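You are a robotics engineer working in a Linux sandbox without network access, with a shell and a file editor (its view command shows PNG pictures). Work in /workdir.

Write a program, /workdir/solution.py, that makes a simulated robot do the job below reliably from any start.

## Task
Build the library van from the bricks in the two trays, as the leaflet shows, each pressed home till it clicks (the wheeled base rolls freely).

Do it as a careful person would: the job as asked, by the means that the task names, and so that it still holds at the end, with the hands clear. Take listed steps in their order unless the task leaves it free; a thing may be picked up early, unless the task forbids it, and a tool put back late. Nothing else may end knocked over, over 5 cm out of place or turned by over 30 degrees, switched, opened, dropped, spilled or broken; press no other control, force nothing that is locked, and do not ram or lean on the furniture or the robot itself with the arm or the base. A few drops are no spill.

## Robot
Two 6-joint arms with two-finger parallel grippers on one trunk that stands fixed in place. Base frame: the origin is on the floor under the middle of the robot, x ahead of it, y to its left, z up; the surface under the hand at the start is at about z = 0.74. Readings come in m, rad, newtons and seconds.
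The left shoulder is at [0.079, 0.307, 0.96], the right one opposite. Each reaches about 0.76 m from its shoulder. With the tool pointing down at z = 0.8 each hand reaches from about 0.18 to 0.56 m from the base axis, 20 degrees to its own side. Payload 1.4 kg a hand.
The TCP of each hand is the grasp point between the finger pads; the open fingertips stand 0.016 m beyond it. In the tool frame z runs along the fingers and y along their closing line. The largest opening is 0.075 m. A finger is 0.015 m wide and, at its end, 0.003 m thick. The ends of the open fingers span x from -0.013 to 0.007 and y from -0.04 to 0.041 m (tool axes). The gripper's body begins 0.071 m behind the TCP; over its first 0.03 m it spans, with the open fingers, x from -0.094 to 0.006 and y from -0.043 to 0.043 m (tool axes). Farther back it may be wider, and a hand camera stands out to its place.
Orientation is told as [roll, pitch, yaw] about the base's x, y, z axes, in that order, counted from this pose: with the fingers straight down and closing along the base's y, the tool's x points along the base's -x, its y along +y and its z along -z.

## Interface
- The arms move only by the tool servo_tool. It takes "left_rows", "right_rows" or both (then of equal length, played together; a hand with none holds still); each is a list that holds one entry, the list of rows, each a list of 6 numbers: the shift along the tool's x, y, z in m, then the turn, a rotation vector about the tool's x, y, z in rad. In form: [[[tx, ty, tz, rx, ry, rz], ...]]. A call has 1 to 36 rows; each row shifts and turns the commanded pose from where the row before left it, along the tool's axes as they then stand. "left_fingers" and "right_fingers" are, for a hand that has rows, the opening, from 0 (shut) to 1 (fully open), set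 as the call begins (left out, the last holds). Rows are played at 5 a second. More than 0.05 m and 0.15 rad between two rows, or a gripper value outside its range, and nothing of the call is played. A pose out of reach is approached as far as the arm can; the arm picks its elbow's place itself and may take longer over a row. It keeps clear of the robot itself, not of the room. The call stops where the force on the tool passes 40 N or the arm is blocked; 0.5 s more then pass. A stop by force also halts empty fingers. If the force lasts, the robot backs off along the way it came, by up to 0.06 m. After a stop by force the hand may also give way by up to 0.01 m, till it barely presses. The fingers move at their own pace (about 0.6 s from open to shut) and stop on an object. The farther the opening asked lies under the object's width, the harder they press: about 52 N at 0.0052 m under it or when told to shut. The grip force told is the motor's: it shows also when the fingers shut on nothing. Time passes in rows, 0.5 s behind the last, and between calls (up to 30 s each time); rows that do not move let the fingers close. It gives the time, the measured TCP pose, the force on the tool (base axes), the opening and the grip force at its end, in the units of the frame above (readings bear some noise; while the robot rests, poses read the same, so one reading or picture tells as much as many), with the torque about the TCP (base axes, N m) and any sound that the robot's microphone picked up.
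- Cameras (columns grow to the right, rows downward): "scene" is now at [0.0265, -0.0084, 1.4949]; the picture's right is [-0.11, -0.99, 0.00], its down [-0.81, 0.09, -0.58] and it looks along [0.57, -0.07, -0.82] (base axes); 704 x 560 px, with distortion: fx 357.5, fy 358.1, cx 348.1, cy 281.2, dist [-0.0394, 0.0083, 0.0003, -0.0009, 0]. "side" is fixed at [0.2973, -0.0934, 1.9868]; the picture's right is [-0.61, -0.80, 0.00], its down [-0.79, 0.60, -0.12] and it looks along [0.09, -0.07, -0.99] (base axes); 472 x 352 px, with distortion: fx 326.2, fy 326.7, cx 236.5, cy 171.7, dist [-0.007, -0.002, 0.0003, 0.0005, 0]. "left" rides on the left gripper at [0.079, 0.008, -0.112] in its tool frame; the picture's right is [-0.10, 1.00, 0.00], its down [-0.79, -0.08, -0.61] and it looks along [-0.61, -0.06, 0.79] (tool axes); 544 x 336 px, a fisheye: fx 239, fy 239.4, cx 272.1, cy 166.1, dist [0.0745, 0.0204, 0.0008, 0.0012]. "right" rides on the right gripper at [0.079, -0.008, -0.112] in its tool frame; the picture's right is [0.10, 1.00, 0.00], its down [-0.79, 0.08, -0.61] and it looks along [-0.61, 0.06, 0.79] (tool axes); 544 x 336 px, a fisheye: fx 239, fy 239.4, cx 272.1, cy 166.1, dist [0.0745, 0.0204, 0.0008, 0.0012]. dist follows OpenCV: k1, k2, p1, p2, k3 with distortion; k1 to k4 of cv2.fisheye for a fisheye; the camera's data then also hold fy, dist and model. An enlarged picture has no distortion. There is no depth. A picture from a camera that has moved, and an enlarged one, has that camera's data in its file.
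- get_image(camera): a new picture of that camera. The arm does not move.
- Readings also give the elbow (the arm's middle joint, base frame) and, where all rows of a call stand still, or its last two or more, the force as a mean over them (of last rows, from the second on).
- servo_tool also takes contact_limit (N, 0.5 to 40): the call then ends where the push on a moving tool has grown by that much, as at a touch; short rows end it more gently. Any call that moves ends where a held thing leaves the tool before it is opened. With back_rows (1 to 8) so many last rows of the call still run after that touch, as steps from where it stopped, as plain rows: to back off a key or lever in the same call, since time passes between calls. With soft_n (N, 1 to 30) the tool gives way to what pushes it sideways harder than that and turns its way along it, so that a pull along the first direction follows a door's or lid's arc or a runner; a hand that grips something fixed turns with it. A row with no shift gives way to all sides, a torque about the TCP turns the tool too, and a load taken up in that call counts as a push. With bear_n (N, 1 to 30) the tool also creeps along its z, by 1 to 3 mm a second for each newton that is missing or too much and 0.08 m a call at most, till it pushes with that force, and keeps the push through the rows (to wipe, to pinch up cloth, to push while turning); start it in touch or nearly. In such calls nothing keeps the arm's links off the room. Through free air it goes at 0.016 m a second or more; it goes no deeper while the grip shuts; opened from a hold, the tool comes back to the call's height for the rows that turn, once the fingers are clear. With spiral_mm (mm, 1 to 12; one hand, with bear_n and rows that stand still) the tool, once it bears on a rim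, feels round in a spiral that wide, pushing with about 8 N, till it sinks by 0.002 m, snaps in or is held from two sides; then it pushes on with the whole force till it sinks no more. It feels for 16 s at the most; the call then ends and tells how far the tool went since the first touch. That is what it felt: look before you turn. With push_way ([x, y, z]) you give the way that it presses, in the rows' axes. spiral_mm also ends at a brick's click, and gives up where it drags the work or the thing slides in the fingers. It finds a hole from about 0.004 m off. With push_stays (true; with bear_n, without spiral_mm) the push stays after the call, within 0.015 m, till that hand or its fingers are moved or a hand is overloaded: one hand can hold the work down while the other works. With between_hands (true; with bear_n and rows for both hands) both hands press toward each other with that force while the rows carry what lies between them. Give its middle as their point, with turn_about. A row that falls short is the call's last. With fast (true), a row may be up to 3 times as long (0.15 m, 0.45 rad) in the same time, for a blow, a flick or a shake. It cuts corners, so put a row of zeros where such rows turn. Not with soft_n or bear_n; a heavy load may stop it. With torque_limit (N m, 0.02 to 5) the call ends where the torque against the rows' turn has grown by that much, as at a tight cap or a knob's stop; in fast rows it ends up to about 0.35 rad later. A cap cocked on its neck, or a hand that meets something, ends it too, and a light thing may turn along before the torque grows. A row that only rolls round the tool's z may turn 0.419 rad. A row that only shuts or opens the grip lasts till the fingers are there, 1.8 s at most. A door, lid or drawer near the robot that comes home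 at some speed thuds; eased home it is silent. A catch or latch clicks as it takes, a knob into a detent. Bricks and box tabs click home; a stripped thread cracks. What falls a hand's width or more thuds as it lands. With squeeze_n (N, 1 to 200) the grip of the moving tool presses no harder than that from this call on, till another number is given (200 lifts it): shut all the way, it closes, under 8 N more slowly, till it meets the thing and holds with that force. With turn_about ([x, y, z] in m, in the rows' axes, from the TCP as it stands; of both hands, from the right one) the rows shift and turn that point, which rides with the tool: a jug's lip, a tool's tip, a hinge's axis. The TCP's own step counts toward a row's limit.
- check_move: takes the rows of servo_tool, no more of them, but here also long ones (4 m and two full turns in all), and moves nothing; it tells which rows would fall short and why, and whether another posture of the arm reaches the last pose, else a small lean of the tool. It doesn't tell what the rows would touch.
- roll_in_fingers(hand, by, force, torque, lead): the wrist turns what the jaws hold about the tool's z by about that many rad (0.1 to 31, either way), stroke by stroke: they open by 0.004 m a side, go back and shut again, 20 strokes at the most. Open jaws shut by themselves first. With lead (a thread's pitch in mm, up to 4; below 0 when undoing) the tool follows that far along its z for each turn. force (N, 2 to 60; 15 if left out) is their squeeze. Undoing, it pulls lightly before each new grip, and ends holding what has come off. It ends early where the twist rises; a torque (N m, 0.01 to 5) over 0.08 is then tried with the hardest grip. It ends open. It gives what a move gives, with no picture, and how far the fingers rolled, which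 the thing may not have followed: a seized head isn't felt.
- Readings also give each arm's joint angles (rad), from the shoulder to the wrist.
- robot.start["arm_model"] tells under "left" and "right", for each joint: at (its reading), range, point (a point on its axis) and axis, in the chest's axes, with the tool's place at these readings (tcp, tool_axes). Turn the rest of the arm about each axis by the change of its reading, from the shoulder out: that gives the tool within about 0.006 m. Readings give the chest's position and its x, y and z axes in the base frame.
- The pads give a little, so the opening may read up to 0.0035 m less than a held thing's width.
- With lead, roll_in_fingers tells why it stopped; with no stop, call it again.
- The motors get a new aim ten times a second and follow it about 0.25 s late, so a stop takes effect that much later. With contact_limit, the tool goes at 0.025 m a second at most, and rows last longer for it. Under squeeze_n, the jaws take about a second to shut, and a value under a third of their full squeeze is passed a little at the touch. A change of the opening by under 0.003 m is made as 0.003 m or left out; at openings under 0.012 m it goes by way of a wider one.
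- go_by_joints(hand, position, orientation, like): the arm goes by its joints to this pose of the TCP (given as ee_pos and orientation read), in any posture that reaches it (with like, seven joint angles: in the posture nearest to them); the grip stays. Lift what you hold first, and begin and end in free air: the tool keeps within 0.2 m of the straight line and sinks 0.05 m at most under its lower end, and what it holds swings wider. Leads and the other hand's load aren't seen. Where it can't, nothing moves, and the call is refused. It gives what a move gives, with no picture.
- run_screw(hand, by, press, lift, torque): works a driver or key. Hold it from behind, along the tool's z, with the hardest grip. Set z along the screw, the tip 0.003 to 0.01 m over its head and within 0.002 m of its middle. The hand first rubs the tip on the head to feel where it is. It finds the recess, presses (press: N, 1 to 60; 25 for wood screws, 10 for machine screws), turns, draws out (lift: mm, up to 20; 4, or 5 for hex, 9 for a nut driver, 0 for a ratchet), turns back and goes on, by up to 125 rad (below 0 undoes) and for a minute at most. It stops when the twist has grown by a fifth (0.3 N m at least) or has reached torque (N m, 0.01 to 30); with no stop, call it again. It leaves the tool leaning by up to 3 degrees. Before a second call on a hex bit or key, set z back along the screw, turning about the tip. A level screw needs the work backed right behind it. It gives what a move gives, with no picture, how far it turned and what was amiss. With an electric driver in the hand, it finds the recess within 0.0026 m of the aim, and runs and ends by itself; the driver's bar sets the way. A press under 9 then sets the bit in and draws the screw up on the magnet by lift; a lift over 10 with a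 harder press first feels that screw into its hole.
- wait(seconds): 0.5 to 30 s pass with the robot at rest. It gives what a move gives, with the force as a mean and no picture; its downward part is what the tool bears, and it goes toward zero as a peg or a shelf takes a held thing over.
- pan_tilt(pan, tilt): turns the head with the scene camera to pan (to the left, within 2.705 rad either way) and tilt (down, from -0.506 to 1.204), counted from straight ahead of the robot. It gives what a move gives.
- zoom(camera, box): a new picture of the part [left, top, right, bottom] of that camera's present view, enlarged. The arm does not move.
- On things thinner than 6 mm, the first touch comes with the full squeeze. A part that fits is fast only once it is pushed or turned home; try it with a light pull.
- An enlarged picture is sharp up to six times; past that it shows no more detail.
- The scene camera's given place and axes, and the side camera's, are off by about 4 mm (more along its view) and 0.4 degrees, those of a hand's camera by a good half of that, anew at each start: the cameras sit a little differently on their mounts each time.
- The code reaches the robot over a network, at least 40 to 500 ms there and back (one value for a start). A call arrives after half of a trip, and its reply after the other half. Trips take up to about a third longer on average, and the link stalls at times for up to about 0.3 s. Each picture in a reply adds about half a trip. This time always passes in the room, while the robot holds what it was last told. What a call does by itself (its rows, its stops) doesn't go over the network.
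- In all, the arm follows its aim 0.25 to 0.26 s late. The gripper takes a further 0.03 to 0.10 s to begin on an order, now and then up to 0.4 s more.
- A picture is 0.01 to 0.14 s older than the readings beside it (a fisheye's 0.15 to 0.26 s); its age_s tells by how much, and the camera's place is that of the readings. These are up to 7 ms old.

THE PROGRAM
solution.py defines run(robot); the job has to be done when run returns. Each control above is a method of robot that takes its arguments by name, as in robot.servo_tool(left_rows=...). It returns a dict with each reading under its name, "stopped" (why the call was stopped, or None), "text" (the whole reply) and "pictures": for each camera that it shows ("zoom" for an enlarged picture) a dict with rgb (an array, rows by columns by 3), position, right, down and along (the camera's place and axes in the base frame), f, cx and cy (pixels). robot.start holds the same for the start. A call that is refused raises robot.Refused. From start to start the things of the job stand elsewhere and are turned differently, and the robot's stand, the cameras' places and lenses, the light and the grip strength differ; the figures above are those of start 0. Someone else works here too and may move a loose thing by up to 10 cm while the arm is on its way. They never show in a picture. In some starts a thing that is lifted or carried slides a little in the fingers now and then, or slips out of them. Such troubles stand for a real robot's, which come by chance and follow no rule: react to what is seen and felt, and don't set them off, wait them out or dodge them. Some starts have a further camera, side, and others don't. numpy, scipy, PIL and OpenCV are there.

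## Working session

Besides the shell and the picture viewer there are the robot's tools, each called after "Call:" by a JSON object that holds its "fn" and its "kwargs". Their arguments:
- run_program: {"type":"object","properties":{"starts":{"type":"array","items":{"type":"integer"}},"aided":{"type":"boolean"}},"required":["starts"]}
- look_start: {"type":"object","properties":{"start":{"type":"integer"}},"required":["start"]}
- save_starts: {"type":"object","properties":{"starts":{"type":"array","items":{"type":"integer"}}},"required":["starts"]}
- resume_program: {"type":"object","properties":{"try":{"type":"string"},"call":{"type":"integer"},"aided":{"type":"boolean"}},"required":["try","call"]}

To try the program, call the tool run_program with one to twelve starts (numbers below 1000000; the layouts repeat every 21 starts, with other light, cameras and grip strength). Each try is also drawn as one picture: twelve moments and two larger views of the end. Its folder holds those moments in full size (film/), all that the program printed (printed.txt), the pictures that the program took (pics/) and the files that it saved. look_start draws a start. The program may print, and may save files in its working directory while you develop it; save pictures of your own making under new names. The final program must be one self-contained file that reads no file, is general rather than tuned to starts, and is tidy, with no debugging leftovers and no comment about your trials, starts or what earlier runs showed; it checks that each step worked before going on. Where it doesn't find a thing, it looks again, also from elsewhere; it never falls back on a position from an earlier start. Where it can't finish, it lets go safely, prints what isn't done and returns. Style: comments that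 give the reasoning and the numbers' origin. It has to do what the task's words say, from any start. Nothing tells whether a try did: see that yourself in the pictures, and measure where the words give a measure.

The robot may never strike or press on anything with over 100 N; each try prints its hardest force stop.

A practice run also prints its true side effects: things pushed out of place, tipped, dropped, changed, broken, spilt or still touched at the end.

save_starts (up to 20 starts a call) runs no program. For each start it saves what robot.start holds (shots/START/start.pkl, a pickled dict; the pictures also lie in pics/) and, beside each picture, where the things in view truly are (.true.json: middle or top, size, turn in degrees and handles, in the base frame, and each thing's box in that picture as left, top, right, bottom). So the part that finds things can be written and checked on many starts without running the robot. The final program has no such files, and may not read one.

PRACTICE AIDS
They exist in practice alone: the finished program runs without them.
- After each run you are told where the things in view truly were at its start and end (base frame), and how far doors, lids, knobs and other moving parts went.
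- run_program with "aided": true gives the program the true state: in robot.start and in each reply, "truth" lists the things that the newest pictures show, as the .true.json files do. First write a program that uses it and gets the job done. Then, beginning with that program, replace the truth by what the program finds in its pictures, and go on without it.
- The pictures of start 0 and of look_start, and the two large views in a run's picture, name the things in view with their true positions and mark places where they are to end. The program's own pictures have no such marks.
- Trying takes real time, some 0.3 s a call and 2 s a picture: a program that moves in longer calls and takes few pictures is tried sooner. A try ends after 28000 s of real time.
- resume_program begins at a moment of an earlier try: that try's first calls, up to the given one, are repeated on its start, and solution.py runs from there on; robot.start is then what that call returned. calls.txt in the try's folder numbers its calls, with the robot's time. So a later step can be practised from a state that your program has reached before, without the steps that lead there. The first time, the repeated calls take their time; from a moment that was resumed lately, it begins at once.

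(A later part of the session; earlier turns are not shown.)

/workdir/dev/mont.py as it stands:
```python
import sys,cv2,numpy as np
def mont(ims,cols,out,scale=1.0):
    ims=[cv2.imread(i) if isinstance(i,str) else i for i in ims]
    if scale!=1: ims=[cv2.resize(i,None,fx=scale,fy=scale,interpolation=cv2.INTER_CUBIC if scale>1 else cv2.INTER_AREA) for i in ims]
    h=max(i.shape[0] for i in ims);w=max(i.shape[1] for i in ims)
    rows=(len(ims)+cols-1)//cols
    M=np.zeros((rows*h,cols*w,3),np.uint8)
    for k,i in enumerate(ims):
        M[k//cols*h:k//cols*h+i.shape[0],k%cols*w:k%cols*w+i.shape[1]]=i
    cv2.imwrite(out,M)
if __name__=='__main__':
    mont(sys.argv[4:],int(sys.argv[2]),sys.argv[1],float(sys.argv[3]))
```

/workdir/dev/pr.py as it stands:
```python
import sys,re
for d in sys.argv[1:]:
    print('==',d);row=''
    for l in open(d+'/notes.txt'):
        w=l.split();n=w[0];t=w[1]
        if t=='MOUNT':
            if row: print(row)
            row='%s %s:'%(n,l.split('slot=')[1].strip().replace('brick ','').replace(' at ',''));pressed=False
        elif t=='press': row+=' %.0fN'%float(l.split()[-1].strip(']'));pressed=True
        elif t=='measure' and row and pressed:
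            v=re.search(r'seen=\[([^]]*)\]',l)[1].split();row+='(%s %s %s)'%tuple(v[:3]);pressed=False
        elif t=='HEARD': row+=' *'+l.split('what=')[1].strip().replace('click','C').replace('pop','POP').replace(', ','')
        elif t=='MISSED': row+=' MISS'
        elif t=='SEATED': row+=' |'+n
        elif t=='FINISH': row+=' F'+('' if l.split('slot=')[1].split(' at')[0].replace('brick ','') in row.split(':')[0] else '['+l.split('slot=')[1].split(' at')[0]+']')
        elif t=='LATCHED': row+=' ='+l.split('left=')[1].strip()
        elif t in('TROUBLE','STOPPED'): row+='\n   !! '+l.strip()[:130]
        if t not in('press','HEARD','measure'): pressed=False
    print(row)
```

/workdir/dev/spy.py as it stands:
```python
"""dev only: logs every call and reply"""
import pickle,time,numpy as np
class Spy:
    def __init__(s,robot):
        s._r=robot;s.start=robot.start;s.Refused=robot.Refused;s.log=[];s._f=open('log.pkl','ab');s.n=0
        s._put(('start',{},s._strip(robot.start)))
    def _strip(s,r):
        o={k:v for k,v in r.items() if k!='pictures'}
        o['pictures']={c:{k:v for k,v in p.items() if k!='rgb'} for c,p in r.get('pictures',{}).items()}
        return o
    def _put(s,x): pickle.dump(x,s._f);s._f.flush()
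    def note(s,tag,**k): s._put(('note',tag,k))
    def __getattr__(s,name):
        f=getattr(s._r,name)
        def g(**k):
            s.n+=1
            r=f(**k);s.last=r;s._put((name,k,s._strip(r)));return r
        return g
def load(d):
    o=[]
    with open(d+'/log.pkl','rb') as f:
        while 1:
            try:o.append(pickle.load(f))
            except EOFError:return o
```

```bash
cd /workdir && python dev/pr.py runs/032_start101 | cut -c1-400; awk '$1>=362 && $1<=400' runs/032_start101/notes.txt | cut -c1-220
```

```text
== runs/032_start101
58 teal 2x4(-2, -1): *C 28N(0.1 0.3 -0.1) |77 =0
105 teal 2x4(-2, 1): *C 27N(-0.1 0.1 -0.0) |126 =0
155 teal 2x4(1, 0): 27N(-0.1 -0.5 0.0) |180 F 27N *C 30N =0
206 teal slope 2x4(3, 0): 27N(0.1 -0.2 -0.0) |237 F *C 28N =0
278 red 1x2(-2.5, 0): *C 9N(0.3 0.1 -0.3) |307 =0
340 yellow 1x2(-1.5, 0): *POP 9N(0.0 -0.3 -0.0) |375 F *C 12N 25N 33N F[red brick 1x2] 12N 24N 33N F[teal slope 2x4] 26N 29N 31N F[teal brick 2x4] 28N 31N 33N F[teal brick 2x4] 28N 29N 32N F[teal brick 2x4] 27N 30N 32N F 12N 22N 33N F[red brick 1x2] 12N 23N 33N F[teal slope 2x4] 27N 31N 33N F[teal brick 2x4] 27N 29N 32N F[teal brick 2x4] 26N 30N 32N F[teal brick 2x4] 27N 30N 32N F 13N 24N 32N F[re
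696 blue 1x2(-0.5, 0): 10N(-0.0 -0.4 -0.1) |714 F *C 11N =0
753 green 1x2(-2.5, 0): *C 9N(0.3 -0.5 -0.3) |770 =0
798 purple 1x2(-1.5, 0): 9N(0.2 -0.6 -0.5) |820 F *C 10N =0
862 orange 1x2(-0.5, 0): 9N(0.1 -0.4 -0.3) |884 F *C 11N =0
909 white window 1x2(1, -1.5): *C 9N(0.1 -0.2 0.3) |940 =0
953 white window 1x2(1, 1.5): *C 9N(0.1 0.4 -0.4) |978 =0
991 white window 1x4(2.5, 0): 15N(0.1 -0.7 -0.9) |1017 F *C 19N =0
1042 white window 1x4(-3.5, 0): 16N(-0.1 -0.1 0.2) |1065 *POP F *C 18N 22N 26N F 17N 27N 32N F[white window 1x2] 11N 23N 33N F[white window 1x2] 11N 24N 32N F[orange brick 1x2] 10N 22N 32N F[purple brick 1x2] 12N 23N 32N F[green brick 1x2] 11N 23N 33N F 18N 22N 26N F 18N 26N 33N F[white window 1x2] 13N 24N 32N F[white window 1x2] 12N 24N 32N F[orange brick 1x2] 11N 22N 32N F[purple brick 1x2] 9N 2
1373 teal plate 2x4(-2, -1): *C 17N(-0.1 0.4 -0.3) |1408 =0
1441 teal plate 2x4(-2, 1): *C 18N(-0.1 0.1 -0.2) |1466 =0
1495 white plate 3x4(1.5, 0): 25N(-0.3 -0.2 0.1) |1516 F *C 27N =0
1555 yellow slope 2x2(-1, 0): 16N(0.3 -0.0 0.4) |1575 F *C 18N =0
   !! 1614 TROUBLE what=the orange round 1x1 has to be taken in another way
1624 orange round 1x1(1.5, -0.5): *C 5N(0.7 0.1 -0.9) |1646 =0
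1682 yellow slope 2x2(-3, 0): *C 15N(0.1 -0.0 0.2) |1707 =0 F 18N 21N 26N F[orange round 1x1] 9N 22N 32N F 16N 26N 32N F[white plate 3x4] 28N 30N 32N F[teal plate 2x4] 21N 28N 33N F[teal plate 2x4] 21N 26N 31N F 17N 23N 26N F 17N 26N 32N F[white plate 3x4] 28N 29N 34N F[teal plate 2x4] 20N 28N 32N F[teal plate 2x4] 20N 27N 32N F 17N 22N 27N F 16N 26N 32N F[white plate 3x4] 28N 30N 32N F[teal plate
   !! 2400 STOPPED why=stopped in row 7 (right hand): the force on the tool passed its limit at 50 N (the readings are from after the st 6N =2
363 measure seen=[3.5 -0.5 9.3 0.5 -1.6 1.0] scores=[0.538 0.501] van=[0.0 0.0 -0.2 -0.0 0.0 0.0] force=[-0.3 0.9 0.6]
363   land at at=[1.0 -0.3 3.8 0.6 -0.7 1.0] promise=0.00641
365 measure seen=[1.9 -0.4 9.2 0.6 -1.2 1.0] scores=[0.544 0.494] van=[-0.0 -0.3 -0.0 -0.0 -0.0 0.0] force=[-2.5 -1.7 0]
365   land at at=[-0.6 -0.3 3.8 0.6 -0.3 1.0] promise=0.166
367 measure seen=[2.1 -0.4 9.2 0.6 -1.2 1.0] scores=[0.522 0.504] van=[-0.0 0.3 0.2 0.0 -0.0 -0.0] force=[-1.4 -1 0.4]
367   land at at=[-0.3 -0.3 3.8 0.6 -0.3 1.0] promise=0.601
369 measure seen=[2.3 -0.5 9.2 0.6 -1.3 1.0] scores=[0.566 0.499] van=[0.0 -0.2 -0.2 -0.0 0.0 -0.0] force=[-1.6 -0.8 -0.1]
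369   land at at=[-0.1 -0.3 3.8 0.6 -0.4 1.0] promise=0.892
371 HEARD what=pop
371   press n=9 force=[-2 -0.8 9.3]
372 measure seen=[0.0 -0.3 -0.0 1.0 -0.1 0.7] scores=[0.523 0.477] van=[-0.3 -1.3 -1.2 -0.2 -0.2 0.3] force=[-2 -0.8 9.3]
375 measure seen=[0.0 -0.4 -0.2 1.1 -0.1 0.7] scores=[0.564 0.48] van=[-0.6 0.2 0.1 0.0 0.1 0.0] force=[-0.2 -0.7 2]
375 SEATED spot=[-0.138 -0.305] view=[-0.00224 1]
378 locate hand=right part=black base score=0.514 miss=[-0.8 0.7 0.6 0.1 0.1 -0.1]
378 FINISH slot=yellow brick 1x2 at (-1.5, 0) at=[0.0 0.0 39.6 127.3 127.3 0.0] opening=0.013
378 travel hand=right route=1 room=24.8
380 locate hand=right part=black base score=0.512 miss=[0.2 -0.1 -0.0 -0.0 0.3 -0.0]
380   over miss=[0.48 1.3 -21.8]
382 locate hand=right part=black base score=0.508 miss=[-0.1 -0.0 1.2 0.1 -0.1 -0.0]
382   over miss=[-0.588 0.145 -7.64]
383 HEARD what=click
385   press n=9 force=[-3.5 -2.8 12.1]
386   press n=21 force=[-2.6 -1.4 24.8]
387   press n=33 force=[-1.7 -1.4 32.8]
390 FINISH slot=red brick 1x2 at (-2.5, 0) at=[0.0 0.0 39.6 127.3 127.3 0.0] opening=0.013
390 travel hand=right route=1 room=24.7
392 locate hand=right part=black base score=0.549 miss=[-2.3 -0.6 -1.4 -0.2 0.2 0.0]
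392   over miss=[-2.17 0.713 -22.9]
394 locate hand=right part=black base score=0.518 miss=[0.1 0.9 1.1 0.2 -0.1 0.0]
394   over miss=[-0.71 0.405 -9.11]
397   press n=9 force=[-0.5 0.1 12]
398   press n=21 force=[-0.6 0.9 23.7]
399   press n=33 force=[0.6 -0.6 32.9]
```

```bash
cd /workdir && cat > dev/v6.py <<'EOF'
import sys; sys.path.insert(0,'/workdir/dev')
from spy import load
L=[x for x in load(sys.argv[1]) if x[0]!='note']
for n in range(int(sys.argv[2]),int(sys.argv[3])+1):
    name,k,r=L[n]
    h='left' if 'left_rows' in k or k.get('camera')=='left' else 'right'
    print(n,name,{a[-4:]:(len(v[0]) if 'rows' in a else round(v,3)) for a,v in k.items()} if name=='servo_tool' else '',r.get('time'),*([r.get(h+'_'+x) for x in('ee_pos','contact_force','grip_width')] if name=='servo_tool' else []),r.get('heard') or '')
if len(sys.argv)>4:
    for n in sys.argv[4:]: print(L[int(n)][2]['text'])
EOF
python dev/v6.py runs/032_start101 368 386 371 383;  python dev/v6.py runs/032_start101 1058 1080; python dev/v6.py runs/032_start102 995 1018 1013
```

```text
368 servo_tool {'rows': 10} 757.7 [0.3393, -0.0461, 0.8247] [-1.6, -0.8, -0.1] 0.0305 
369 zoom  None 
370 servo_tool {'rows': 8} 760.7 [0.3371, -0.0476, 0.8181] [-4.5, -2.5, 2.7] 0.0305 
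371 servo_tool {'rows': 12} 763.8 [0.3368, -0.048, 0.8139] [-2.0, -0.8, 9.3] 0.0305 pop
372 zoom  None 
373 servo_tool {'rows': 4} 766.0 [0.3367, -0.047, 0.8152] [-2.3, -1.4, 3.6] 0.0305 
374 servo_tool {'rows': 4} 767.5 [0.3365, -0.0465, 0.8156] [-0.2, -0.7, 2.0] 0.0305 
375 zoom  None 
376 servo_tool {'rows': 4, 'gers': 0.513} 769.9 [0.3365, -0.0466, 0.8156] [-0.2, 0.7, 0.2] 0.0386 
377 servo_tool {'rows': 10} 772.5 [0.3378, -0.0489, 0.8575] [1.7, 0.8, 0.3] 0.0386 
378 zoom  None 
379 servo_tool {'rows': 5, 'gers': 0.173} 775.7 [0.3354, -0.0425, 0.8509] [1.8, 1.1, 0.5] 0.0126 
380 zoom  None 
381 servo_tool {'rows': 10} 779.8 [0.3345, -0.0438, 0.8367] [-0.7, -0.2, -0.1] 0.0126 
382 zoom  None 
383 servo_tool {'rows': 6} 782.9 [0.3334, -0.0418, 0.8319] [0.3, -0.2, 1.6] 0.0126 click
384 servo_tool {'rows': 8} 785.2 [0.3336, -0.0424, 0.8312] [-2.5, -1.8, 4.1] 0.0126 
385 servo_tool {'rows': 12} 788.3 [0.3334, -0.0431, 0.8297] [-3.5, -2.8, 12.1] 0.0126 
386 servo_tool {'rows': 12} 791.3 [0.3331, -0.0436, 0.8284] [-2.6, -1.4, 24.8] 0.0126 
time: 763.8
left_ee_pos: [0.2927, 0.4316, 1.0526]
left_orientation: [0.011, -0.323, 0.503]
left_contact_force: [1.3, 0.1, -0.9]
left_mean force: [0.1, -0.24, -0.49]
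left_torque: [0.04, 0.01, 0.01]
left_grip_width: 0.0448
left_grasp_force: 0.0
left_joint angles: [-0.508, -0.112, 0.0, 1.632, 1.297, 1.581, -0.003]
left_elbow: [0.0521, 0.2951, 1.2218]
right_ee_pos: [0.3368, -0.048, 0.8139]
right_orientation: [0.006, 0.04, -0.892]
right_contact_force: [-2.0, -0.8, 9.3]
right_mean force: [-1.28, -0.87, 9.73]
right_torque: [-0.01, -0.06, 0.0]
right_grip_width: 0.0305
right_grasp_force: 56.1
right_joint angles: [0.602, 0.555, 0.0, 1.806, 0.778, 1.529, 1.494]
right_elbow: [0.1912, -0.21, 1.1841]
right joints allow a turn about the tool's z of: [0.524, -3.665]
chest position: [-0.0001, 0.0001, 0.9602]
chest axes: [[1.0, 0.0, 0.0001], [0.0, 1.0, 0.0], [-0.0001, 0.0, 1.0]]
head pan, tilt: [0.002, 1.002]
heard: pop
time: 782.9
left_ee_pos: [0.2927, 0.4316, 1.0527]
left_orientation: [0.011, -0.323, 0.503]
left_contact_force: [0.2, 0.5, -1.4]
left_torque: [0.07, 0.01, -0.03]
left_grip_width: 0.0448
left_grasp_force: 0.1
left_joint angles: [-0.508, -0.112, 0.0, 1.632, 1.297, 1.581, -0.003]
left_elbow: [0.0521, 0.2951, 1.2218]
right_ee_pos: [0.3334, -0.0418, 0.8319]
right_orientation: [0.008, 0.035, -0.901]
right_contact_force: [0.3, -0.2, 1.6]
right_torque: [-0.04, 0.04, 0.01]
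right_grip_width: 0.0126
right_grasp_force: 0.0
right_joint angles: [0.625, 0.517, 0.0, 1.785, 0.831, 1.536, 1.525]
right_elbow: [0.182, -0.212, 1.189]
right joints allow a turn about the tool's z of: [0.524, -3.665]
chest position: [0.0, 0.0001, 0.9602]
chest axes: [[1.0, 0.0, 0.0], [0.0, 1.0, 0.0], [0.0, 0.0, 1.0]]
head pan, tilt: [0.002, 1.002]
heard: click
1058 servo_tool {'rows': 10} 2192.8 [0.3067, -0.003, 0.8341] [0.6, 0.7, 0.1] 0.0627 
1059 zoom  None 
1060 servo_tool {'rows': 8} 2196.4 [0.3056, -0.0044, 0.8295] [-0.3, -0.9, 1.2] 0.0627 
1061 servo_tool {'rows': 12} 2199.4 [0.3049, -0.0057, 0.8236] [-1.1, -1.6, 15.7] 0.0627 
1062 zoom  None 
1063 servo_tool {'rows': 4} 2202.0 [0.3053, -0.0046, 0.8253] [0.1, -0.4, 4.0] 0.0627 
1064 servo_tool {'rows': 4} 2203.4 [0.3053, -0.004, 0.826] [-1.2, -1.1, 0.5] 0.0627 
1065 zoom  None 
1066 servo_tool {'rows': 4, 'gers': 0.943} 2206.3 [0.305, -0.0039, 0.8262] [0.9, 0.3, 0.1] 0.0708 
1067 servo_tool {'rows': 10} 2209.0 [0.304, -0.0041, 0.8699] [0.8, 0.1, -2.5] 0.0708 pop
1068 zoom  None 
1069 servo_tool {'rows': 23, 'gers': 0.6} 2216.9 [0.3209, -0.0219, 0.8705] [-1.1, -1.0, 0.0] 0.0448 
1070 zoom  None 
1071 servo_tool {'rows': 10} 2221.9 [0.3222, -0.0192, 0.858] [-1.1, -0.3, 0.1] 0.0448 
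1072 zoom  None 
1073 servo_tool {'rows': 10} 2227.0 [0.3219, -0.0197, 0.8583] [0.1, 0.0, -0.3] 0.0448 
1074 zoom  None 
1075 servo_tool {'rows': 7} 2231.4 [0.3217, -0.0197, 0.8505] [1.4, 1.8, 1.7] 0.0448 
1076 servo_tool {'rows': 8} 2233.6 [0.3213, -0.0196, 0.85] [2.0, 1.8, 4.9] 0.0448 
1077 servo_tool {'rows': 12} 2236.7 [0.3213, -0.0205, 0.8476] [0.7, 0.7, 17.6] 0.0448 click
1078 servo_tool {'rows': 12} 2239.8 [0.3211, -0.0204, 0.847] [-0.8, -0.4, 22.2] 0.0448 
1079 servo_tool {'rows': 12} 2242.8 [0.3213, -0.0207, 0.8464] [-0.9, -1.3, 25.7] 0.0448 
1080 servo_tool {'rows': 4} 2244.3 [0.3211, -0.0196, 0.8492] [1.5, 0.3, 7.8] 0.0448 
995 zoom  None 
996 servo_tool {'rows': 10} 2177.6 [0.3379, 0.0715, 0.8555] [-1.7, 0.7, -0.3] 0.063 
997 zoom  None 
998 servo_tool {'rows': 8} 2181.6 [0.3368, 0.0723, 0.8503] [-3.1, 1.5, 1.9] 0.063 
999 servo_tool {'rows': 12} 2184.7 [0.3367, 0.0719, 0.8452] [-2.4, 1.1, 18.2] 0.063 
1000 zoom  None 
1001 servo_tool {'rows': 4} 2187.9 [0.3366, 0.0715, 0.8468] [-1.9, 1.6, 4.5] 0.063 
1002 servo_tool {'rows': 4} 2189.4 [0.3366, 0.0715, 0.8476] [-0.3, -0.4, 1.1] 0.063 
1003 zoom  None 
1004 servo_tool {'rows': 4, 'gers': 0.947} 2192.6 [0.3374, 0.0709, 0.8472] [0.4, -0.6, 1.0] 0.0708 pop
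1005 servo_tool {'rows': 10} 2195.3 [0.3379, 0.0716, 0.8909] [0.1, 0.1, -0.7] 0.0708 
1006 zoom  None 
1007 servo_tool {'rows': 5, 'gers': 0.0} 2200.6 [0.3339, 0.0639, 0.8768] [-0.3, 0.2, -0.6] 0.0 
1008 zoom  None 
1009 servo_tool {'rows': 10} 2206.3 [0.3332, 0.0644, 0.8627] [-0.5, 0.6, -0.6] 0.0 
1010 zoom  None 
1011 servo_tool {'rows': 7} 2211.5 [0.3327, 0.0638, 0.8581] [0.8, 0.3, 3.2] 0.0 
1012 servo_tool {'rows': 8} 2213.9 [0.3323, 0.0641, 0.8577] [-3.4, 3.0, 1.9] 0.0 
1013 servo_tool {'rows': 12} 2217.1 [0.3331, 0.0642, 0.8555] [-1.7, 2.1, 18.5] 0.0 click, pop, click
1014 servo_tool {'rows': 12} 2220.4 [0.3331, 0.064, 0.8546] [-1.0, 0.9, 26.0] 0.0 
1015 servo_tool {'rows': 12} 2223.7 [0.3304, 0.0655, 0.8496] [-0.9, 0.8, 31.5] 0.0 
1016 servo_tool {'rows': 4} 2225.2 [0.3331, 0.064, 0.8565] [-1.6, 1.6, 10.0] 0.0 
1017 servo_tool {'rows': 4} 2226.8 [0.333, 0.0646, 0.8581] [-2.7, 2.3, 0.3] 0.0 
1018 servo_tool {'rows': 7} 2229.0 [0.3332, 0.0661, 0.8787] [-0.1, -0.4, -0.4] 0.0 
time: 2217.1
left_ee_pos: [0.3331, 0.0642, 0.8555]
left_orientation: [0.035, -0.032, -0.59]
left_contact_force: [-1.7, 2.1, 18.5]
left_mean force: [-1.62, 1.52, 18.83]
left_torque: [0.02, 0.09, 0.01]
left_grip_width: 0.0
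left_grasp_force: 41.8
left_joint angles: [0.714, 0.564, 0.0, 1.595, 0.955, 1.609, 0.124]
left_elbow: [0.1819, 0.1939, 1.183]
right_ee_pos: [0.2951, -0.4294, 1.0536]
right_orientation: [-0.002, -0.318, -0.499]
right_contact_force: [-0.5, 0.3, -0.5]
right_mean force: [-0.26, 0.06, -0.94]
right_torque: [0.0, 0.02, -0.01]
right_grip_width: 0.075
right_grasp_force: 0.1
right_joint angles: [-0.503, -0.101, 0.0, 1.618, 1.306, 1.571, -0.003]
right_elbow: [0.054, -0.2969, 1.2228]
left joints allow a turn about the tool's z of: [2.269, -1.92]
chest position: [-0.0002, 0.0001, 0.9599]
chest axes: [[1.0, 0.0, 0.0002], [0.0, 1.0, 0.0001], [-0.0002, -0.0001, 1.0]]
head pan, tilt: [0.0, 0.998]
heard: click, pop, click
```

```bash
cd /workdir && cat runs/*/notes.txt | grep HEARD | sed 's/.*what=//' | sort | uniq -c; python dev/pr.py runs/029* runs/030* runs/031* runs/032* | grep -E "==|POP" | cut -c1-260 | grep -B1 POP | grep -v '^--'
```

```text
    561 click
      1 click, pop
      1 click, pop, click
      1 click, pop, pop, pop, pop
     23 pop
      3 pop, click
      2 pop, pop, pop
== runs/029_start44
   !! 110 TROUBLE what=the left arm was stopped: stopped in row 9 (left hand): the force on the tool passed its limit at 44 N (the readi *POP
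== runs/029_start52
904 white window 1x4(-3.5, 0): *C 15N(0.1 0.5 -0.9) |935 *POP F *C -0N =0
== runs/029_start56
771 white window 1x4(-3.5, 0): 15N(-0.0 0.6 -0.3) |794 F *C -0N *POPPOPPOP F[white window 1x2]
   !! 813 TROUBLE what=the black base is not where it was F *POP 18N *CPOPPOPPOPPOP 2N 1N F[white window 1x2]
   !! 841 TROUBLE what=the black base is not where it was F *POP
   !! 880 TROUBLE what=the black base is not where it was *POP F
   !! 948 TROUBLE what=the black base is not where it was *C *POP
== runs/029_start61
725 white window 1x2(1, -1.5): *POPC 10N(0.4 -0.2 -0.6) |748 F 10N 24N 32N F 13N 24N 33N F[orange brick 1x2] *C 10N =0
== runs/031_start65
413 blue 1x2(-0.5, 0): *C 9N(-0.1 -0.3 -0.3) |442 *POPC =0
848 white window 1x4(2.5, 0): 14N(0.0 -0.4 -0.0) |886 *POP F *C 18N 25N 32N F[white window 1x2] 11N 23N 32N F[white window 1x2] *C 11N =0
== runs/031_start71
891 white window 1x4(2.5, 0): *C 15N(-0.0 -0.6 -0.8) *POP |915 F *C 16N =0
== runs/031_start73
327 red 1x2(-2.5, 0): 12N(0.0 0.7 3.0) *C 15N(-0.0 0.7 -0.6) |384 *POPPOPPOP F *C 12N *C 22N 32N F[teal slope 2x4] 28N 29N 33N F[teal brick 2x4] 28N 29N 32N F[teal brick 2x4] 29N 30N 34N F[teal brick 2x4] *C 28N =0
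1123 white window 1x2(1, 1.5): *C 8N(0.4 -0.1 -0.4) |1152 =0 *POP
== runs/031_start75
263 red 1x2(-2.5, 0): *C 10N(0.0 0.3 -0.2) |293 *POP F 3N 1N 2N F[teal slope 2x4] 27N 28N 31N F[teal brick 2x4] 27N 29N 30N F[teal brick 2x4] *POP 9N 12N 14N F[teal brick 2x4]
== runs/031_start77
856 white window 1x4(-3.5, 0): 16N(-0.0 0.5 -0.3) |883 *CPOP F *C 18N =0
1219 orange round 1x1(1.5, -0.5): *C 5N(0.9 0.1 -0.9) |1238 *POP F *C 8N =0
== runs/032_start101
340 yellow 1x2(-1.5, 0): *POP 9N(0.0 -0.3 -0.0) |375 F *C 12N 25N 33N F[red brick 1x2] 12N 24N 33N F[teal slope 2x4] 26N 29N 31N F[teal brick 2x4] 28N 31N 33N F[teal brick 2x4] 28N 29N 32N F[teal brick 2x4] 27N 30N 32N F 12N 22N 33N F[red brick 1x2] 12N 23N 33
1042 white window 1x4(-3.5, 0): 16N(-0.1 -0.1 0.2) |1065 *POP F *C 18N 22N 26N F 17N 27N 32N F[white window 1x2] 11N 23N 33N F[white window 1x2] 11N 24N 32N F[orange brick 1x2] 10N 22N 32N F[purple brick 1x2] 12N 23N 32N F[green brick 1x2] 11N 23N 33N F 18N 22
== runs/032_start102
634 white window 1x2(1, 1.5): *C 7N(0.2 0.2 0.1) |663 =0 *POP F *C 11N =0
735 white window 1x4(2.5, 0): *POP 15N(0.1 -0.4 -0.0) |765 F *C 16N 24N 31N F[white window 1x2] *C 12N =0
956 teal plate 2x4(-2, -1): 18N(-0.1 -0.1 -0.1) |1003 *POP F *CPOPC 18N 26N 32N F 20N 27N 33N F[white window 1x4] 17N 25N 32N F[white window 1x2] 11N 23N 32N F[white window 1x2] 11N 23N 32N F 20N 28N 32N F 21N 27N 33N F[white window 1x4] 17N 26N 32N F[white wi
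== runs/032_start103
863 white window 1x4(2.5, 0): *POP *POP 16N(4.2 -2.9 2.8) 25N(4.3 -3.3 1.9) 32N(4.3 -3.6 1.5) |1008 F 3N
== runs/032_start84
798 white window 1x2(1, -1.5): *C 9N(0.0 -0.5 -0.3) |821 *POP F *C 9N =0
== runs/032_start90
827 white window 1x2(1, 1.5): 12N(0.7 -0.3 4.6) MISS 10N(0.1 -0.4 4.5) MISS 12N(0.1 -0.4 4.2) *POP MISS 9N(0.2 0.3 0.2) |915 F *C 11N 23N 32N F[orange brick 1x2] *C 11N =0
== runs/032_start91
899 white window 1x4(2.5, 0): 14N(-0.2 -0.4 0.2) |930 F *POPC 17N *C 24N =0
== runs/032_start99
820 white window 1x4(-3.5, 0): *C 16N(0.1 -0.2 0.1) *POP |839 F 19N 23N 26N F 16N 26N 33N F[white window 1x2] *C 11N =0
```

```bash
cd /workdir && awk '$1>=836 && $1<=1022' runs/032_start103/notes.txt | sed 's/scores=/s=/; s/promise=/p=/' | cut -c1-170 | awk 'NR<=75 || NR>150'; awk '$1>=836 && $1<=1022' runs/032_start103/notes.txt | wc -l
```

```text
837 locate hand=right part=black base score=0.424 miss=[0.1 1.1 0.8 0.3 -0.2 -0.0]
837 LATCHED left=0
837 ck real=2051 cpu=279 mounted=12
837 PICK hand=right part=white window 1x4 cost=1.18 reach=0.383
837 travel hand=right route=4 room=26
840 locate hand=right part=white window 1x4 score=0.0287 miss=[-14.8 -11.2 2.6 -0.0 0.0 8.1]
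841 locate hand=right part=white window 1x4 score=0.0557 miss=[-17.9 -35.5 22.1 -0.6 -0.1 6.9]
841 TROUBLE what=the white window 1x4 is not where it was
841 ck real=2059 cpu=281 mounted=12
843 travel hand=right route=1 room=26
853 SURVEY missing=[] lying=[]
853 PICK hand=right part=white window 1x4 cost=1.18 reach=0.348
853 travel hand=right route=1 room=26
855 locate hand=right part=white window 1x4 score=0.273 miss=[-2.6 1.8 0.2 -0.3 -0.0 1.6]
857 locate hand=right part=white window 1x4 score=0.288 miss=[-0.8 -0.2 -0.1 0.0 0.1 0.1]
857   above miss=[-2.4 -0.6 -26.2 -0.1 -0.2 0.0] room=5.7
859 locate hand=right part=white window 1x4 score=0.289 miss=[0.3 0.7 -0.5 0.1 -0.0 -0.0]
859   above miss=[-1.1 -0.5 -26.2 0.1 -0.4 0.1] room=5.7
860   at grip miss=[-1.6 -0.1 0.4 -0.0 -0.3 -0.0] force=[-0.9 -0.2 0.1]
861   shut miss=[-1.6 -0.1 0.4 -0.0 -0.3 -0.0] force=[-0.3 -0.7 -0.4] opening=0.0307
863 hold score=0.232 miss=[0.1 -0.7 0.2 0.1 0.2 0.1] opening=0.0307 hold=[2.9 0.0 36.0 -127.1 -127.1 0.3]
863 MOUNT slot=white window 1x4 at (2.5, 0)
863 travel hand=right route=3 room=20.5
865 hold score=0.28 miss=[0.2 -0.2 -0.5 0.1 -0.4 0.3] opening=0.0307 hold=[2.2 0.1 35.8 -127.1 -126.8 0.2]
866 locate hand=right part=black base score=0.444 miss=[-0.5 0.0 1.1 -0.1 0.4 -0.1]
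868 measure seen=[7.9 -4.8 49.5 -0.9 -1.7 -1.0] s=[0.263 0.407] van=[-0.2 -0.7 1.6 -0.2 -0.0 0.1] force=[0 -0.5 -1.3]
870 measure seen=[9.9 -5.7 8.9 -0.8 -2.0 -1.1] s=[0.289 0.343] van=[0.2 -0.4 -0.9 -0.2 -0.1 0.1] force=[1.9 0.5 0.5]
870   land at at=[7.7 -5.2 3.8 -0.7 -1.2 -1.1] p=2.84e-22
872 measure seen=[3.8 -2.1 9.7 0.4 -0.9 0.0] s=[0.316 0.329] van=[-0.4 0.6 0.0 0.1 -0.2 -0.1] force=[-2.5 -0.9 -1.1]
872   land at at=[1.1 -1.6 3.8 0.5 0.1 0.0] p=0.00057
874 measure seen=[3.7 -3.4 9.9 0.7 -0.8 0.1] s=[0.338 0.33] van=[-2.0 0.3 -0.1 0.1 -0.1 -0.0] force=[0 -0.5 -0.8]
874   land at at=[1.0 -2.9 3.8 0.9 0.2 0.1] p=6.78e-06
876 locate hand=right part=black base score=0.429 miss=[0.2 -0.2 -1.2 0.1 0.1 -0.4]
878 measure seen=[8.8 -3.9 49.9 -1.2 -1.7 -1.2] s=[0.274 0.405] van=[-0.8 -0.5 2.0 -0.1 0.3 0.3] force=[-1.3 -0.2 -0.7]
880 measure seen=[8.1 -4.5 51.8 -1.1 -1.8 -0.8] s=[0.267 0.4] van=[-0.3 -0.2 0.1 0.0 0.0 0.0] force=[0 0.2 -0.2]
882 measure seen=[10.5 -5.3 9.7 -1.1 -2.1 -0.9] s=[0.293 0.329] van=[0.3 0.0 -0.9 -0.1 -0.1 -0.0] force=[0.7 1.1 -0.6]
882   land at at=[7.9 -4.9 3.8 -0.9 -1.2 -0.9] p=2.84e-22
884 measure seen=[3.7 -1.9 10.4 0.1 -0.9 0.1] s=[0.334 0.336] van=[-0.2 0.1 -0.3 0.0 -0.2 -0.1] force=[1.3 0.2 -0.3]
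884   land at at=[0.7 -1.4 3.8 0.3 0.2 0.1] p=0.00589
886 measure seen=[3.6 -2.8 10.6 0.2 -0.8 0.1] s=[0.332 0.337] van=[-1.4 0.9 0.4 0.1 -0.0 -0.0] force=[1 0 -0.9]
886   land at at=[0.5 -2.2 3.8 0.4 0.3 0.1] p=0.000839
888 measure seen=[3.5 -2.7 11.0 0.8 -0.8 0.2] s=[0.332 0.334] van=[-1.9 -0.8 -0.1 -0.1 -0.0 -0.1] force=[0 0 -0.9]
888   land at at=[0.2 -2.1 3.8 1.0 0.3 0.2] p=0.00158
890 locate hand=right part=black base score=0.427 miss=[-0.1 -0.3 -1.1 0.0 0.1 -0.3]
892 measure seen=[8.9 -4.6 50.5 -1.1 -1.6 -1.5] s=[0.268 0.412] van=[-0.8 0.9 2.1 0.1 0.2 0.3] force=[1 -0.1 -0.2]
894 measure seen=[6.7 -4.1 50.8 -0.9 -1.7 -1.2] s=[0.268 0.395] van=[-0.5 -0.6 -0.1 -0.1 -0.1 0.1] force=[0.4 -0.2 0.5]
896 measure seen=[6.3 -4.4 6.7 -0.7 -1.4 -1.3] s=[0.329 0.323] van=[0.4 0.1 -0.7 -0.1 -0.1 0.1] force=[0.8 -0.1 0.4]
896   land at at=[4.9 -4.2 3.8 -0.6 -1.0 -1.3] p=2.89e-22
898 measure seen=[4.4 -2.4 7.5 0.3 -1.1 0.5] s=[0.352 0.324] van=[-1.0 -0.9 -0.4 -0.1 -0.1 -0.6] force=[-0.4 0 -0.2]
898   land at at=[2.6 -2.2 3.8 0.4 -0.5 0.5] p=1.87e-06
900 measure seen=[4.1 -2.8 7.8 0.8 -0.9 0.1] s=[0.346 0.326] van=[-2.4 -0.3 0.1 -0.0 0.0 -0.1] force=[-1.1 0.9 -1]
900   land at at=[2.3 -2.5 3.8 0.9 -0.3 0.1] p=4.22e-06
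902 locate hand=right part=black base score=0.423 miss=[0.3 0.7 -1.2 0.2 0.1 -0.4]
904 measure seen=[8.7 -4.1 50.1 -1.2 -1.9 -0.9] s=[0.27 0.4] van=[-0.2 0.3 2.3 0.1 0.2 0.1] force=[-0.6 -0.3 0]
906 measure seen=[9.8 -4.8 8.4 -1.2 -2.1 -0.9] s=[0.3 0.327] van=[0.1 -0.7 -0.3 -0.2 -0.0 0.0] force=[0.4 -0.6 -0.3]
906   land at at=[7.8 -4.5 3.8 -1.0 -1.4 -0.9] p=2.84e-22
908 measure seen=[3.9 -2.4 9.2 -0.3 -1.0 -0.0] s=[0.337 0.323] van=[-0.2 0.7 -0.5 0.1 -0.2 -0.1] force=[1.1 -0.1 0.7]
908   land at at=[1.5 -2.0 3.8 -0.2 -0.2 -0.0] p=9.34e-05
910 measure seen=[3.9 -2.4 9.5 0.2 -1.0 0.1] s=[0.355 0.329] van=[-1.8 -0.4 -0.1 -0.1 -0.0 -0.1] force=[-0.3 -0.3 -0.1]
910   land at at=[1.2 -2.1 3.8 0.4 -0.0 0.1] p=0.000188
912 measure seen=[3.8 -3.4 9.8 0.7 -0.9 0.1] s=[0.348 0.329] van=[-2.4 -0.2 0.0 -0.0 -0.0 -0.0] force=[0.7 0.7 0.3]
912   land at at=[1.0 -3.0 3.8 0.8 0.1 0.1] p=1.14e-06
914 locate hand=right part=black base score=0.422 miss=[0.3 -0.2 -1.4 0.0 0.0 -0.3]
916 measure seen=[8.6 -5.1 50.3 -1.1 -1.7 -1.1] s=[0.267 0.405] van=[-1.9 -0.0 1.6 0.1 0.3 0.3] force=[0.2 0.8 0.1]
918 measure seen=[8.9 -5.5 7.6 -1.0 -1.7 -1.2] s=[0.305 0.316] van=[0.3 -0.2 0.2 -0.1 -0.1 0.1] force=[0.3 0.7 0.3]
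918   land at at=[7.2 -5.3 3.8 -1.0 -1.1 -1.2] p=2.84e-22
920 measure seen=[4.0 -1.6 8.7 0.6 -0.9 0.4] s=[0.361 0.331] van=[-0.9 -0.6 -0.6 -0.1 -0.2 -0.2] force=[-1.9 -1.7 0.1]
920   land at at=[1.7 -1.3 3.8 0.7 -0.1 0.4] p=9.3e-05
922 measure seen=[3.8 -2.7 9.1 0.9 -0.8 0.7] s=[0.353 0.32] van=[-2.7 0.4 0.1 0.1 0.1 -0.3] force=[0.3 0.7 -1]
922   land at at=[1.3 -2.4 3.8 1.0 0.1 0.7] p=5.59e-05
924 locate hand=right part=black base score=0.408 miss=[0.4 0.7 -0.6 0.2 0.0 -0.3]
926 measure seen=[8.8 -4.5 51.4 -1.2 -1.9 -1.1] s=[0.271 0.388] van=[-0.0 -0.5 1.5 0.0 0.2 0.2] force=[-0.5 -0.8 -0.2]
928 measure seen=[10.2 -5.1 8.6 -1.2 -2.3 -1.1] s=[0.291 0.312] van=[0.4 0.6 0.0 -0.1 -0.1 -0.0] force=[0.3 0.2 -0.4]
928   land at at=[8.0 -4.8 3.8 -1.1 -1.5 -1.1] p=2.84e-22
930 measure seen=[3.9 -1.5 9.4 0.1 -1.0 -0.1] s=[0.357 0.324] van=[-0.4 0.3 -0.2 0.1 -0.2 -0.1] force=[0.4 0.2 0.2]
1013 locate hand=right part=black base score=0.344 miss=[1.6 0.3 0.4 0.0 0.1 -0.1]
1013   over miss=[3.49 0.811 -21.6]
1015 locate hand=right part=black base score=0.321 miss=[-1.5 -0.4 0.8 0.0 0.1 0.1]
1015   over miss=[-0.145 0.866 -8.34]
1018   press n=15 force=[0.2 0.3 2.6]
1021 TROUBLE what=the fingertips did not bear on the white window 1x4 at (2.5, 0)
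1021 ck real=2740 cpu=390 mounted=13
157
```

```bash
cd /workdir && d=runs/032_start103/fits; python dev/mont.py /tmp/m.png 3 1.0 $d/0859.jpg $d/0865.jpg $d/0868.jpg $d/0870.jpg $d/0872.jpg $d/0874.jpg; python -c "
import cv2;print(cv2.imread('/tmp/m.png').shape)"; ls runs/032_start103/pics | wc -l
```

```text
(1088, 1632, 3)
1076
```

View /tmp/m.png

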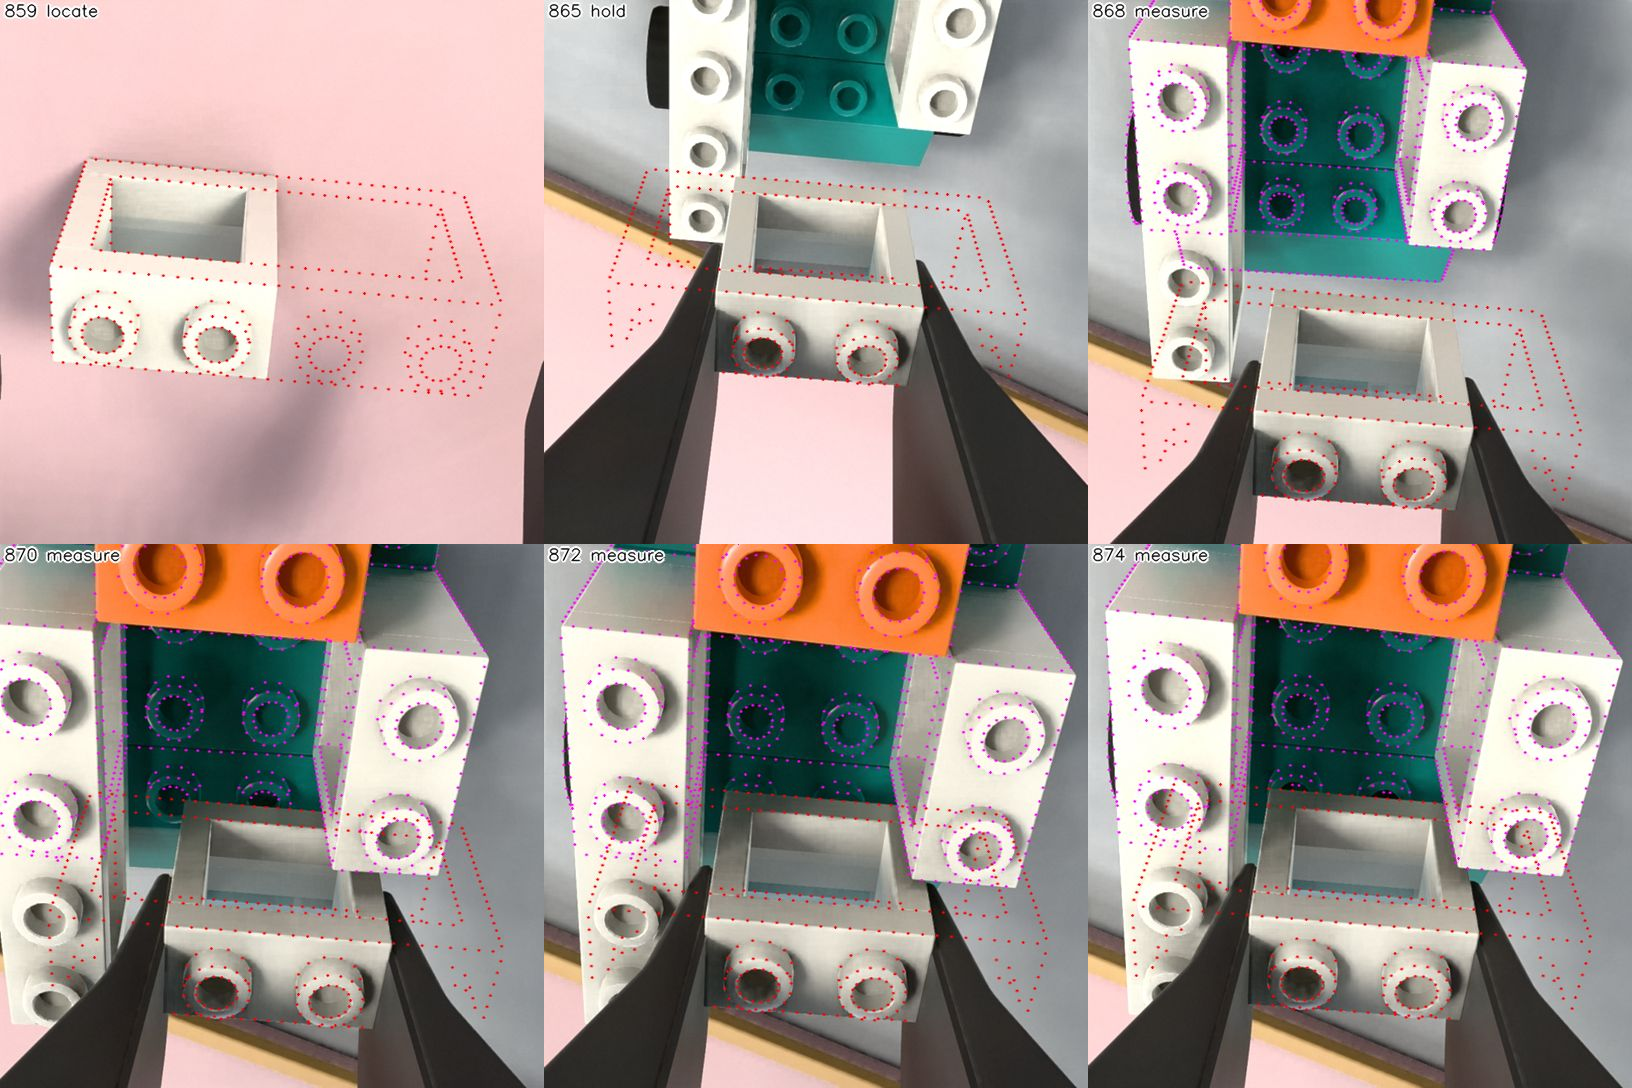

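```bash
cd /workdir && grep -E "SURVEY|SEARCH|window" runs/032_start103/notes.txt | cut -c1-150 | head -30; grep -E " hold " runs/032_start103/notes.txt | awk '$1>735 && $1<800' | cut -c1-150; ls runs/032_start103/fits | head -3
```

```text
12 SURVEY missing=[] lying=[]
31 PICK hand=right part=white window 1x4 cost=0 reach=0.4
33 locate hand=right part=white window 1x4 score=0.683 miss=[2.4 0.8 1.8 -0.3 0.1 1.0]
35 locate hand=right part=white window 1x4 score=0.626 miss=[-0.1 1.1 0.1 0.1 0.1 0.1]
37 locate hand=right part=white window 1x4 score=0.643 miss=[-0.0 0.5 0.2 0.1 -0.1 0.0]
39 locate hand=right part=white window 1x4 score=0.637 miss=[0.3 -0.4 -0.5 -0.0 0.0 -0.0]
43 PUT hand=right part=white window 1x4 at=[444.0 -315.0 746.0 0.0 0.0 165.0]
50 locate hand=right part=white window 1x4 score=0.589 miss=[1.1 -1.0 -0.9 -0.2 -0.4 0.1]
569 SURVEY missing=[] lying=[]
735 PICK hand=right part=white window 1x2 cost=0 reach=0.367
737 locate hand=right part=white window 1x2 score=0.634 miss=[-1.9 -0.1 1.1 -0.1 -0.2 1.5]
739 locate hand=right part=white window 1x2 score=0.487 miss=[-0.7 2.2 0.5 0.2 0.0 -0.4]
741 locate hand=right part=white window 1x2 score=0.504 miss=[0.5 1.4 -1.6 0.4 0.3 -0.2]
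743 locate hand=right part=white window 1x2 score=0.503 miss=[-0.8 -0.5 0.6 0.2 0.1 0.0]
747 MOUNT slot=white window 1x2 at (1, -1.5)
779 PICK hand=right part=white window 1x2 cost=0 reach=0.349
781 locate hand=right part=white window 1x2 score=0.55 miss=[-4.4 3.1 1.8 0.3 0.2 1.4]
783 locate hand=right part=white window 1x2 score=0.466 miss=[1.4 2.7 -0.6 0.0 -0.1 -0.2]
785 locate hand=right part=white window 1x2 score=0.515 miss=[-0.2 -0.9 0.5 -0.1 0.0 0.2]
787 locate hand=right part=white window 1x2 score=0.48 miss=[0.7 0.4 0.1 -0.2 -0.1 0.1]
791 MOUNT slot=white window 1x2 at (1, 1.5)
837 PICK hand=right part=white window 1x4 cost=1.18 reach=0.383
840 locate hand=right part=white window 1x4 score=0.0287 miss=[-14.8 -11.2 2.6 -0.0 0.0 8.1]
841 locate hand=right part=white window 1x4 score=0.0557 miss=[-17.9 -35.5 22.1 -0.6 -0.1 6.9]
841 TROUBLE what=the white window 1x4 is not where it was
853 SURVEY missing=[] lying=[]
853 PICK hand=right part=white window 1x4 cost=1.18 reach=0.348
855 locate hand=right part=white window 1x4 score=0.273 miss=[-2.6 1.8 0.2 -0.3 -0.0 1.6]
857 locate hand=right part=white window 1x4 score=0.288 miss=[-0.8 -0.2 -0.1 0.0 0.1 0.1]
859 locate hand=right part=white window 1x4 score=0.289 miss=[0.3 0.7 -0.5 0.1 -0.0 -0.0]
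747 hold score=0.398 miss=[0.2 -0.1 -0.1 0.3 -0.2 0.3] opening=0.0147 hold=[-1.1 0.0 36.8 180.0 0.0 -0.5]
749 hold score=0.463 miss=[-0.1 -0.1 0.1 0.0 0.0 -0.2] opening=0.0147 hold=[-0.9 0.1 36.9 -0.5 -179.5 -0.4]
791 hold score=0.378 miss=[-0.7 -0.1 -0.4 0.2 0.0 0.5] opening=0.0149 hold=[1.3 -0.0 36.7 -180.0 0.0 0.4]
793 hold score=0.481 miss=[-0.2 0.0 0.2 0.0 0.1 0.0] opening=0.0149 hold=[0.6 0.1 37.1 -0.9 -179.7 -0.3]
0012.jpg
0016.jpg
0018.jpg
```

```bash
cd /workdir && d=runs/032_start103/fits; python - <<'EOF'
import cv2,numpy as np
d='/workdir/runs/032_start103/fits/'
ims=[cv2.imread(d+n+'.jpg') for n in('0012','0569','0853')]
print(ims[0].shape)
h,w=ims[0].shape[:2]
top=np.hstack([cv2.resize(i[int(h*.25):int(h*.25)+700,int(w*.55):int(w*.55)+800],(640,560)) for i in ims])
bot=np.hstack([cv2.resize(cv2.imread(d+n+'.jpg'),(480,480)) for n in('0737','0743','0781','0840')])
cv2.imwrite('/tmp/m.png',np.vstack([top,bot]))
EOF
```

```text
(636, 1986, 3)
```

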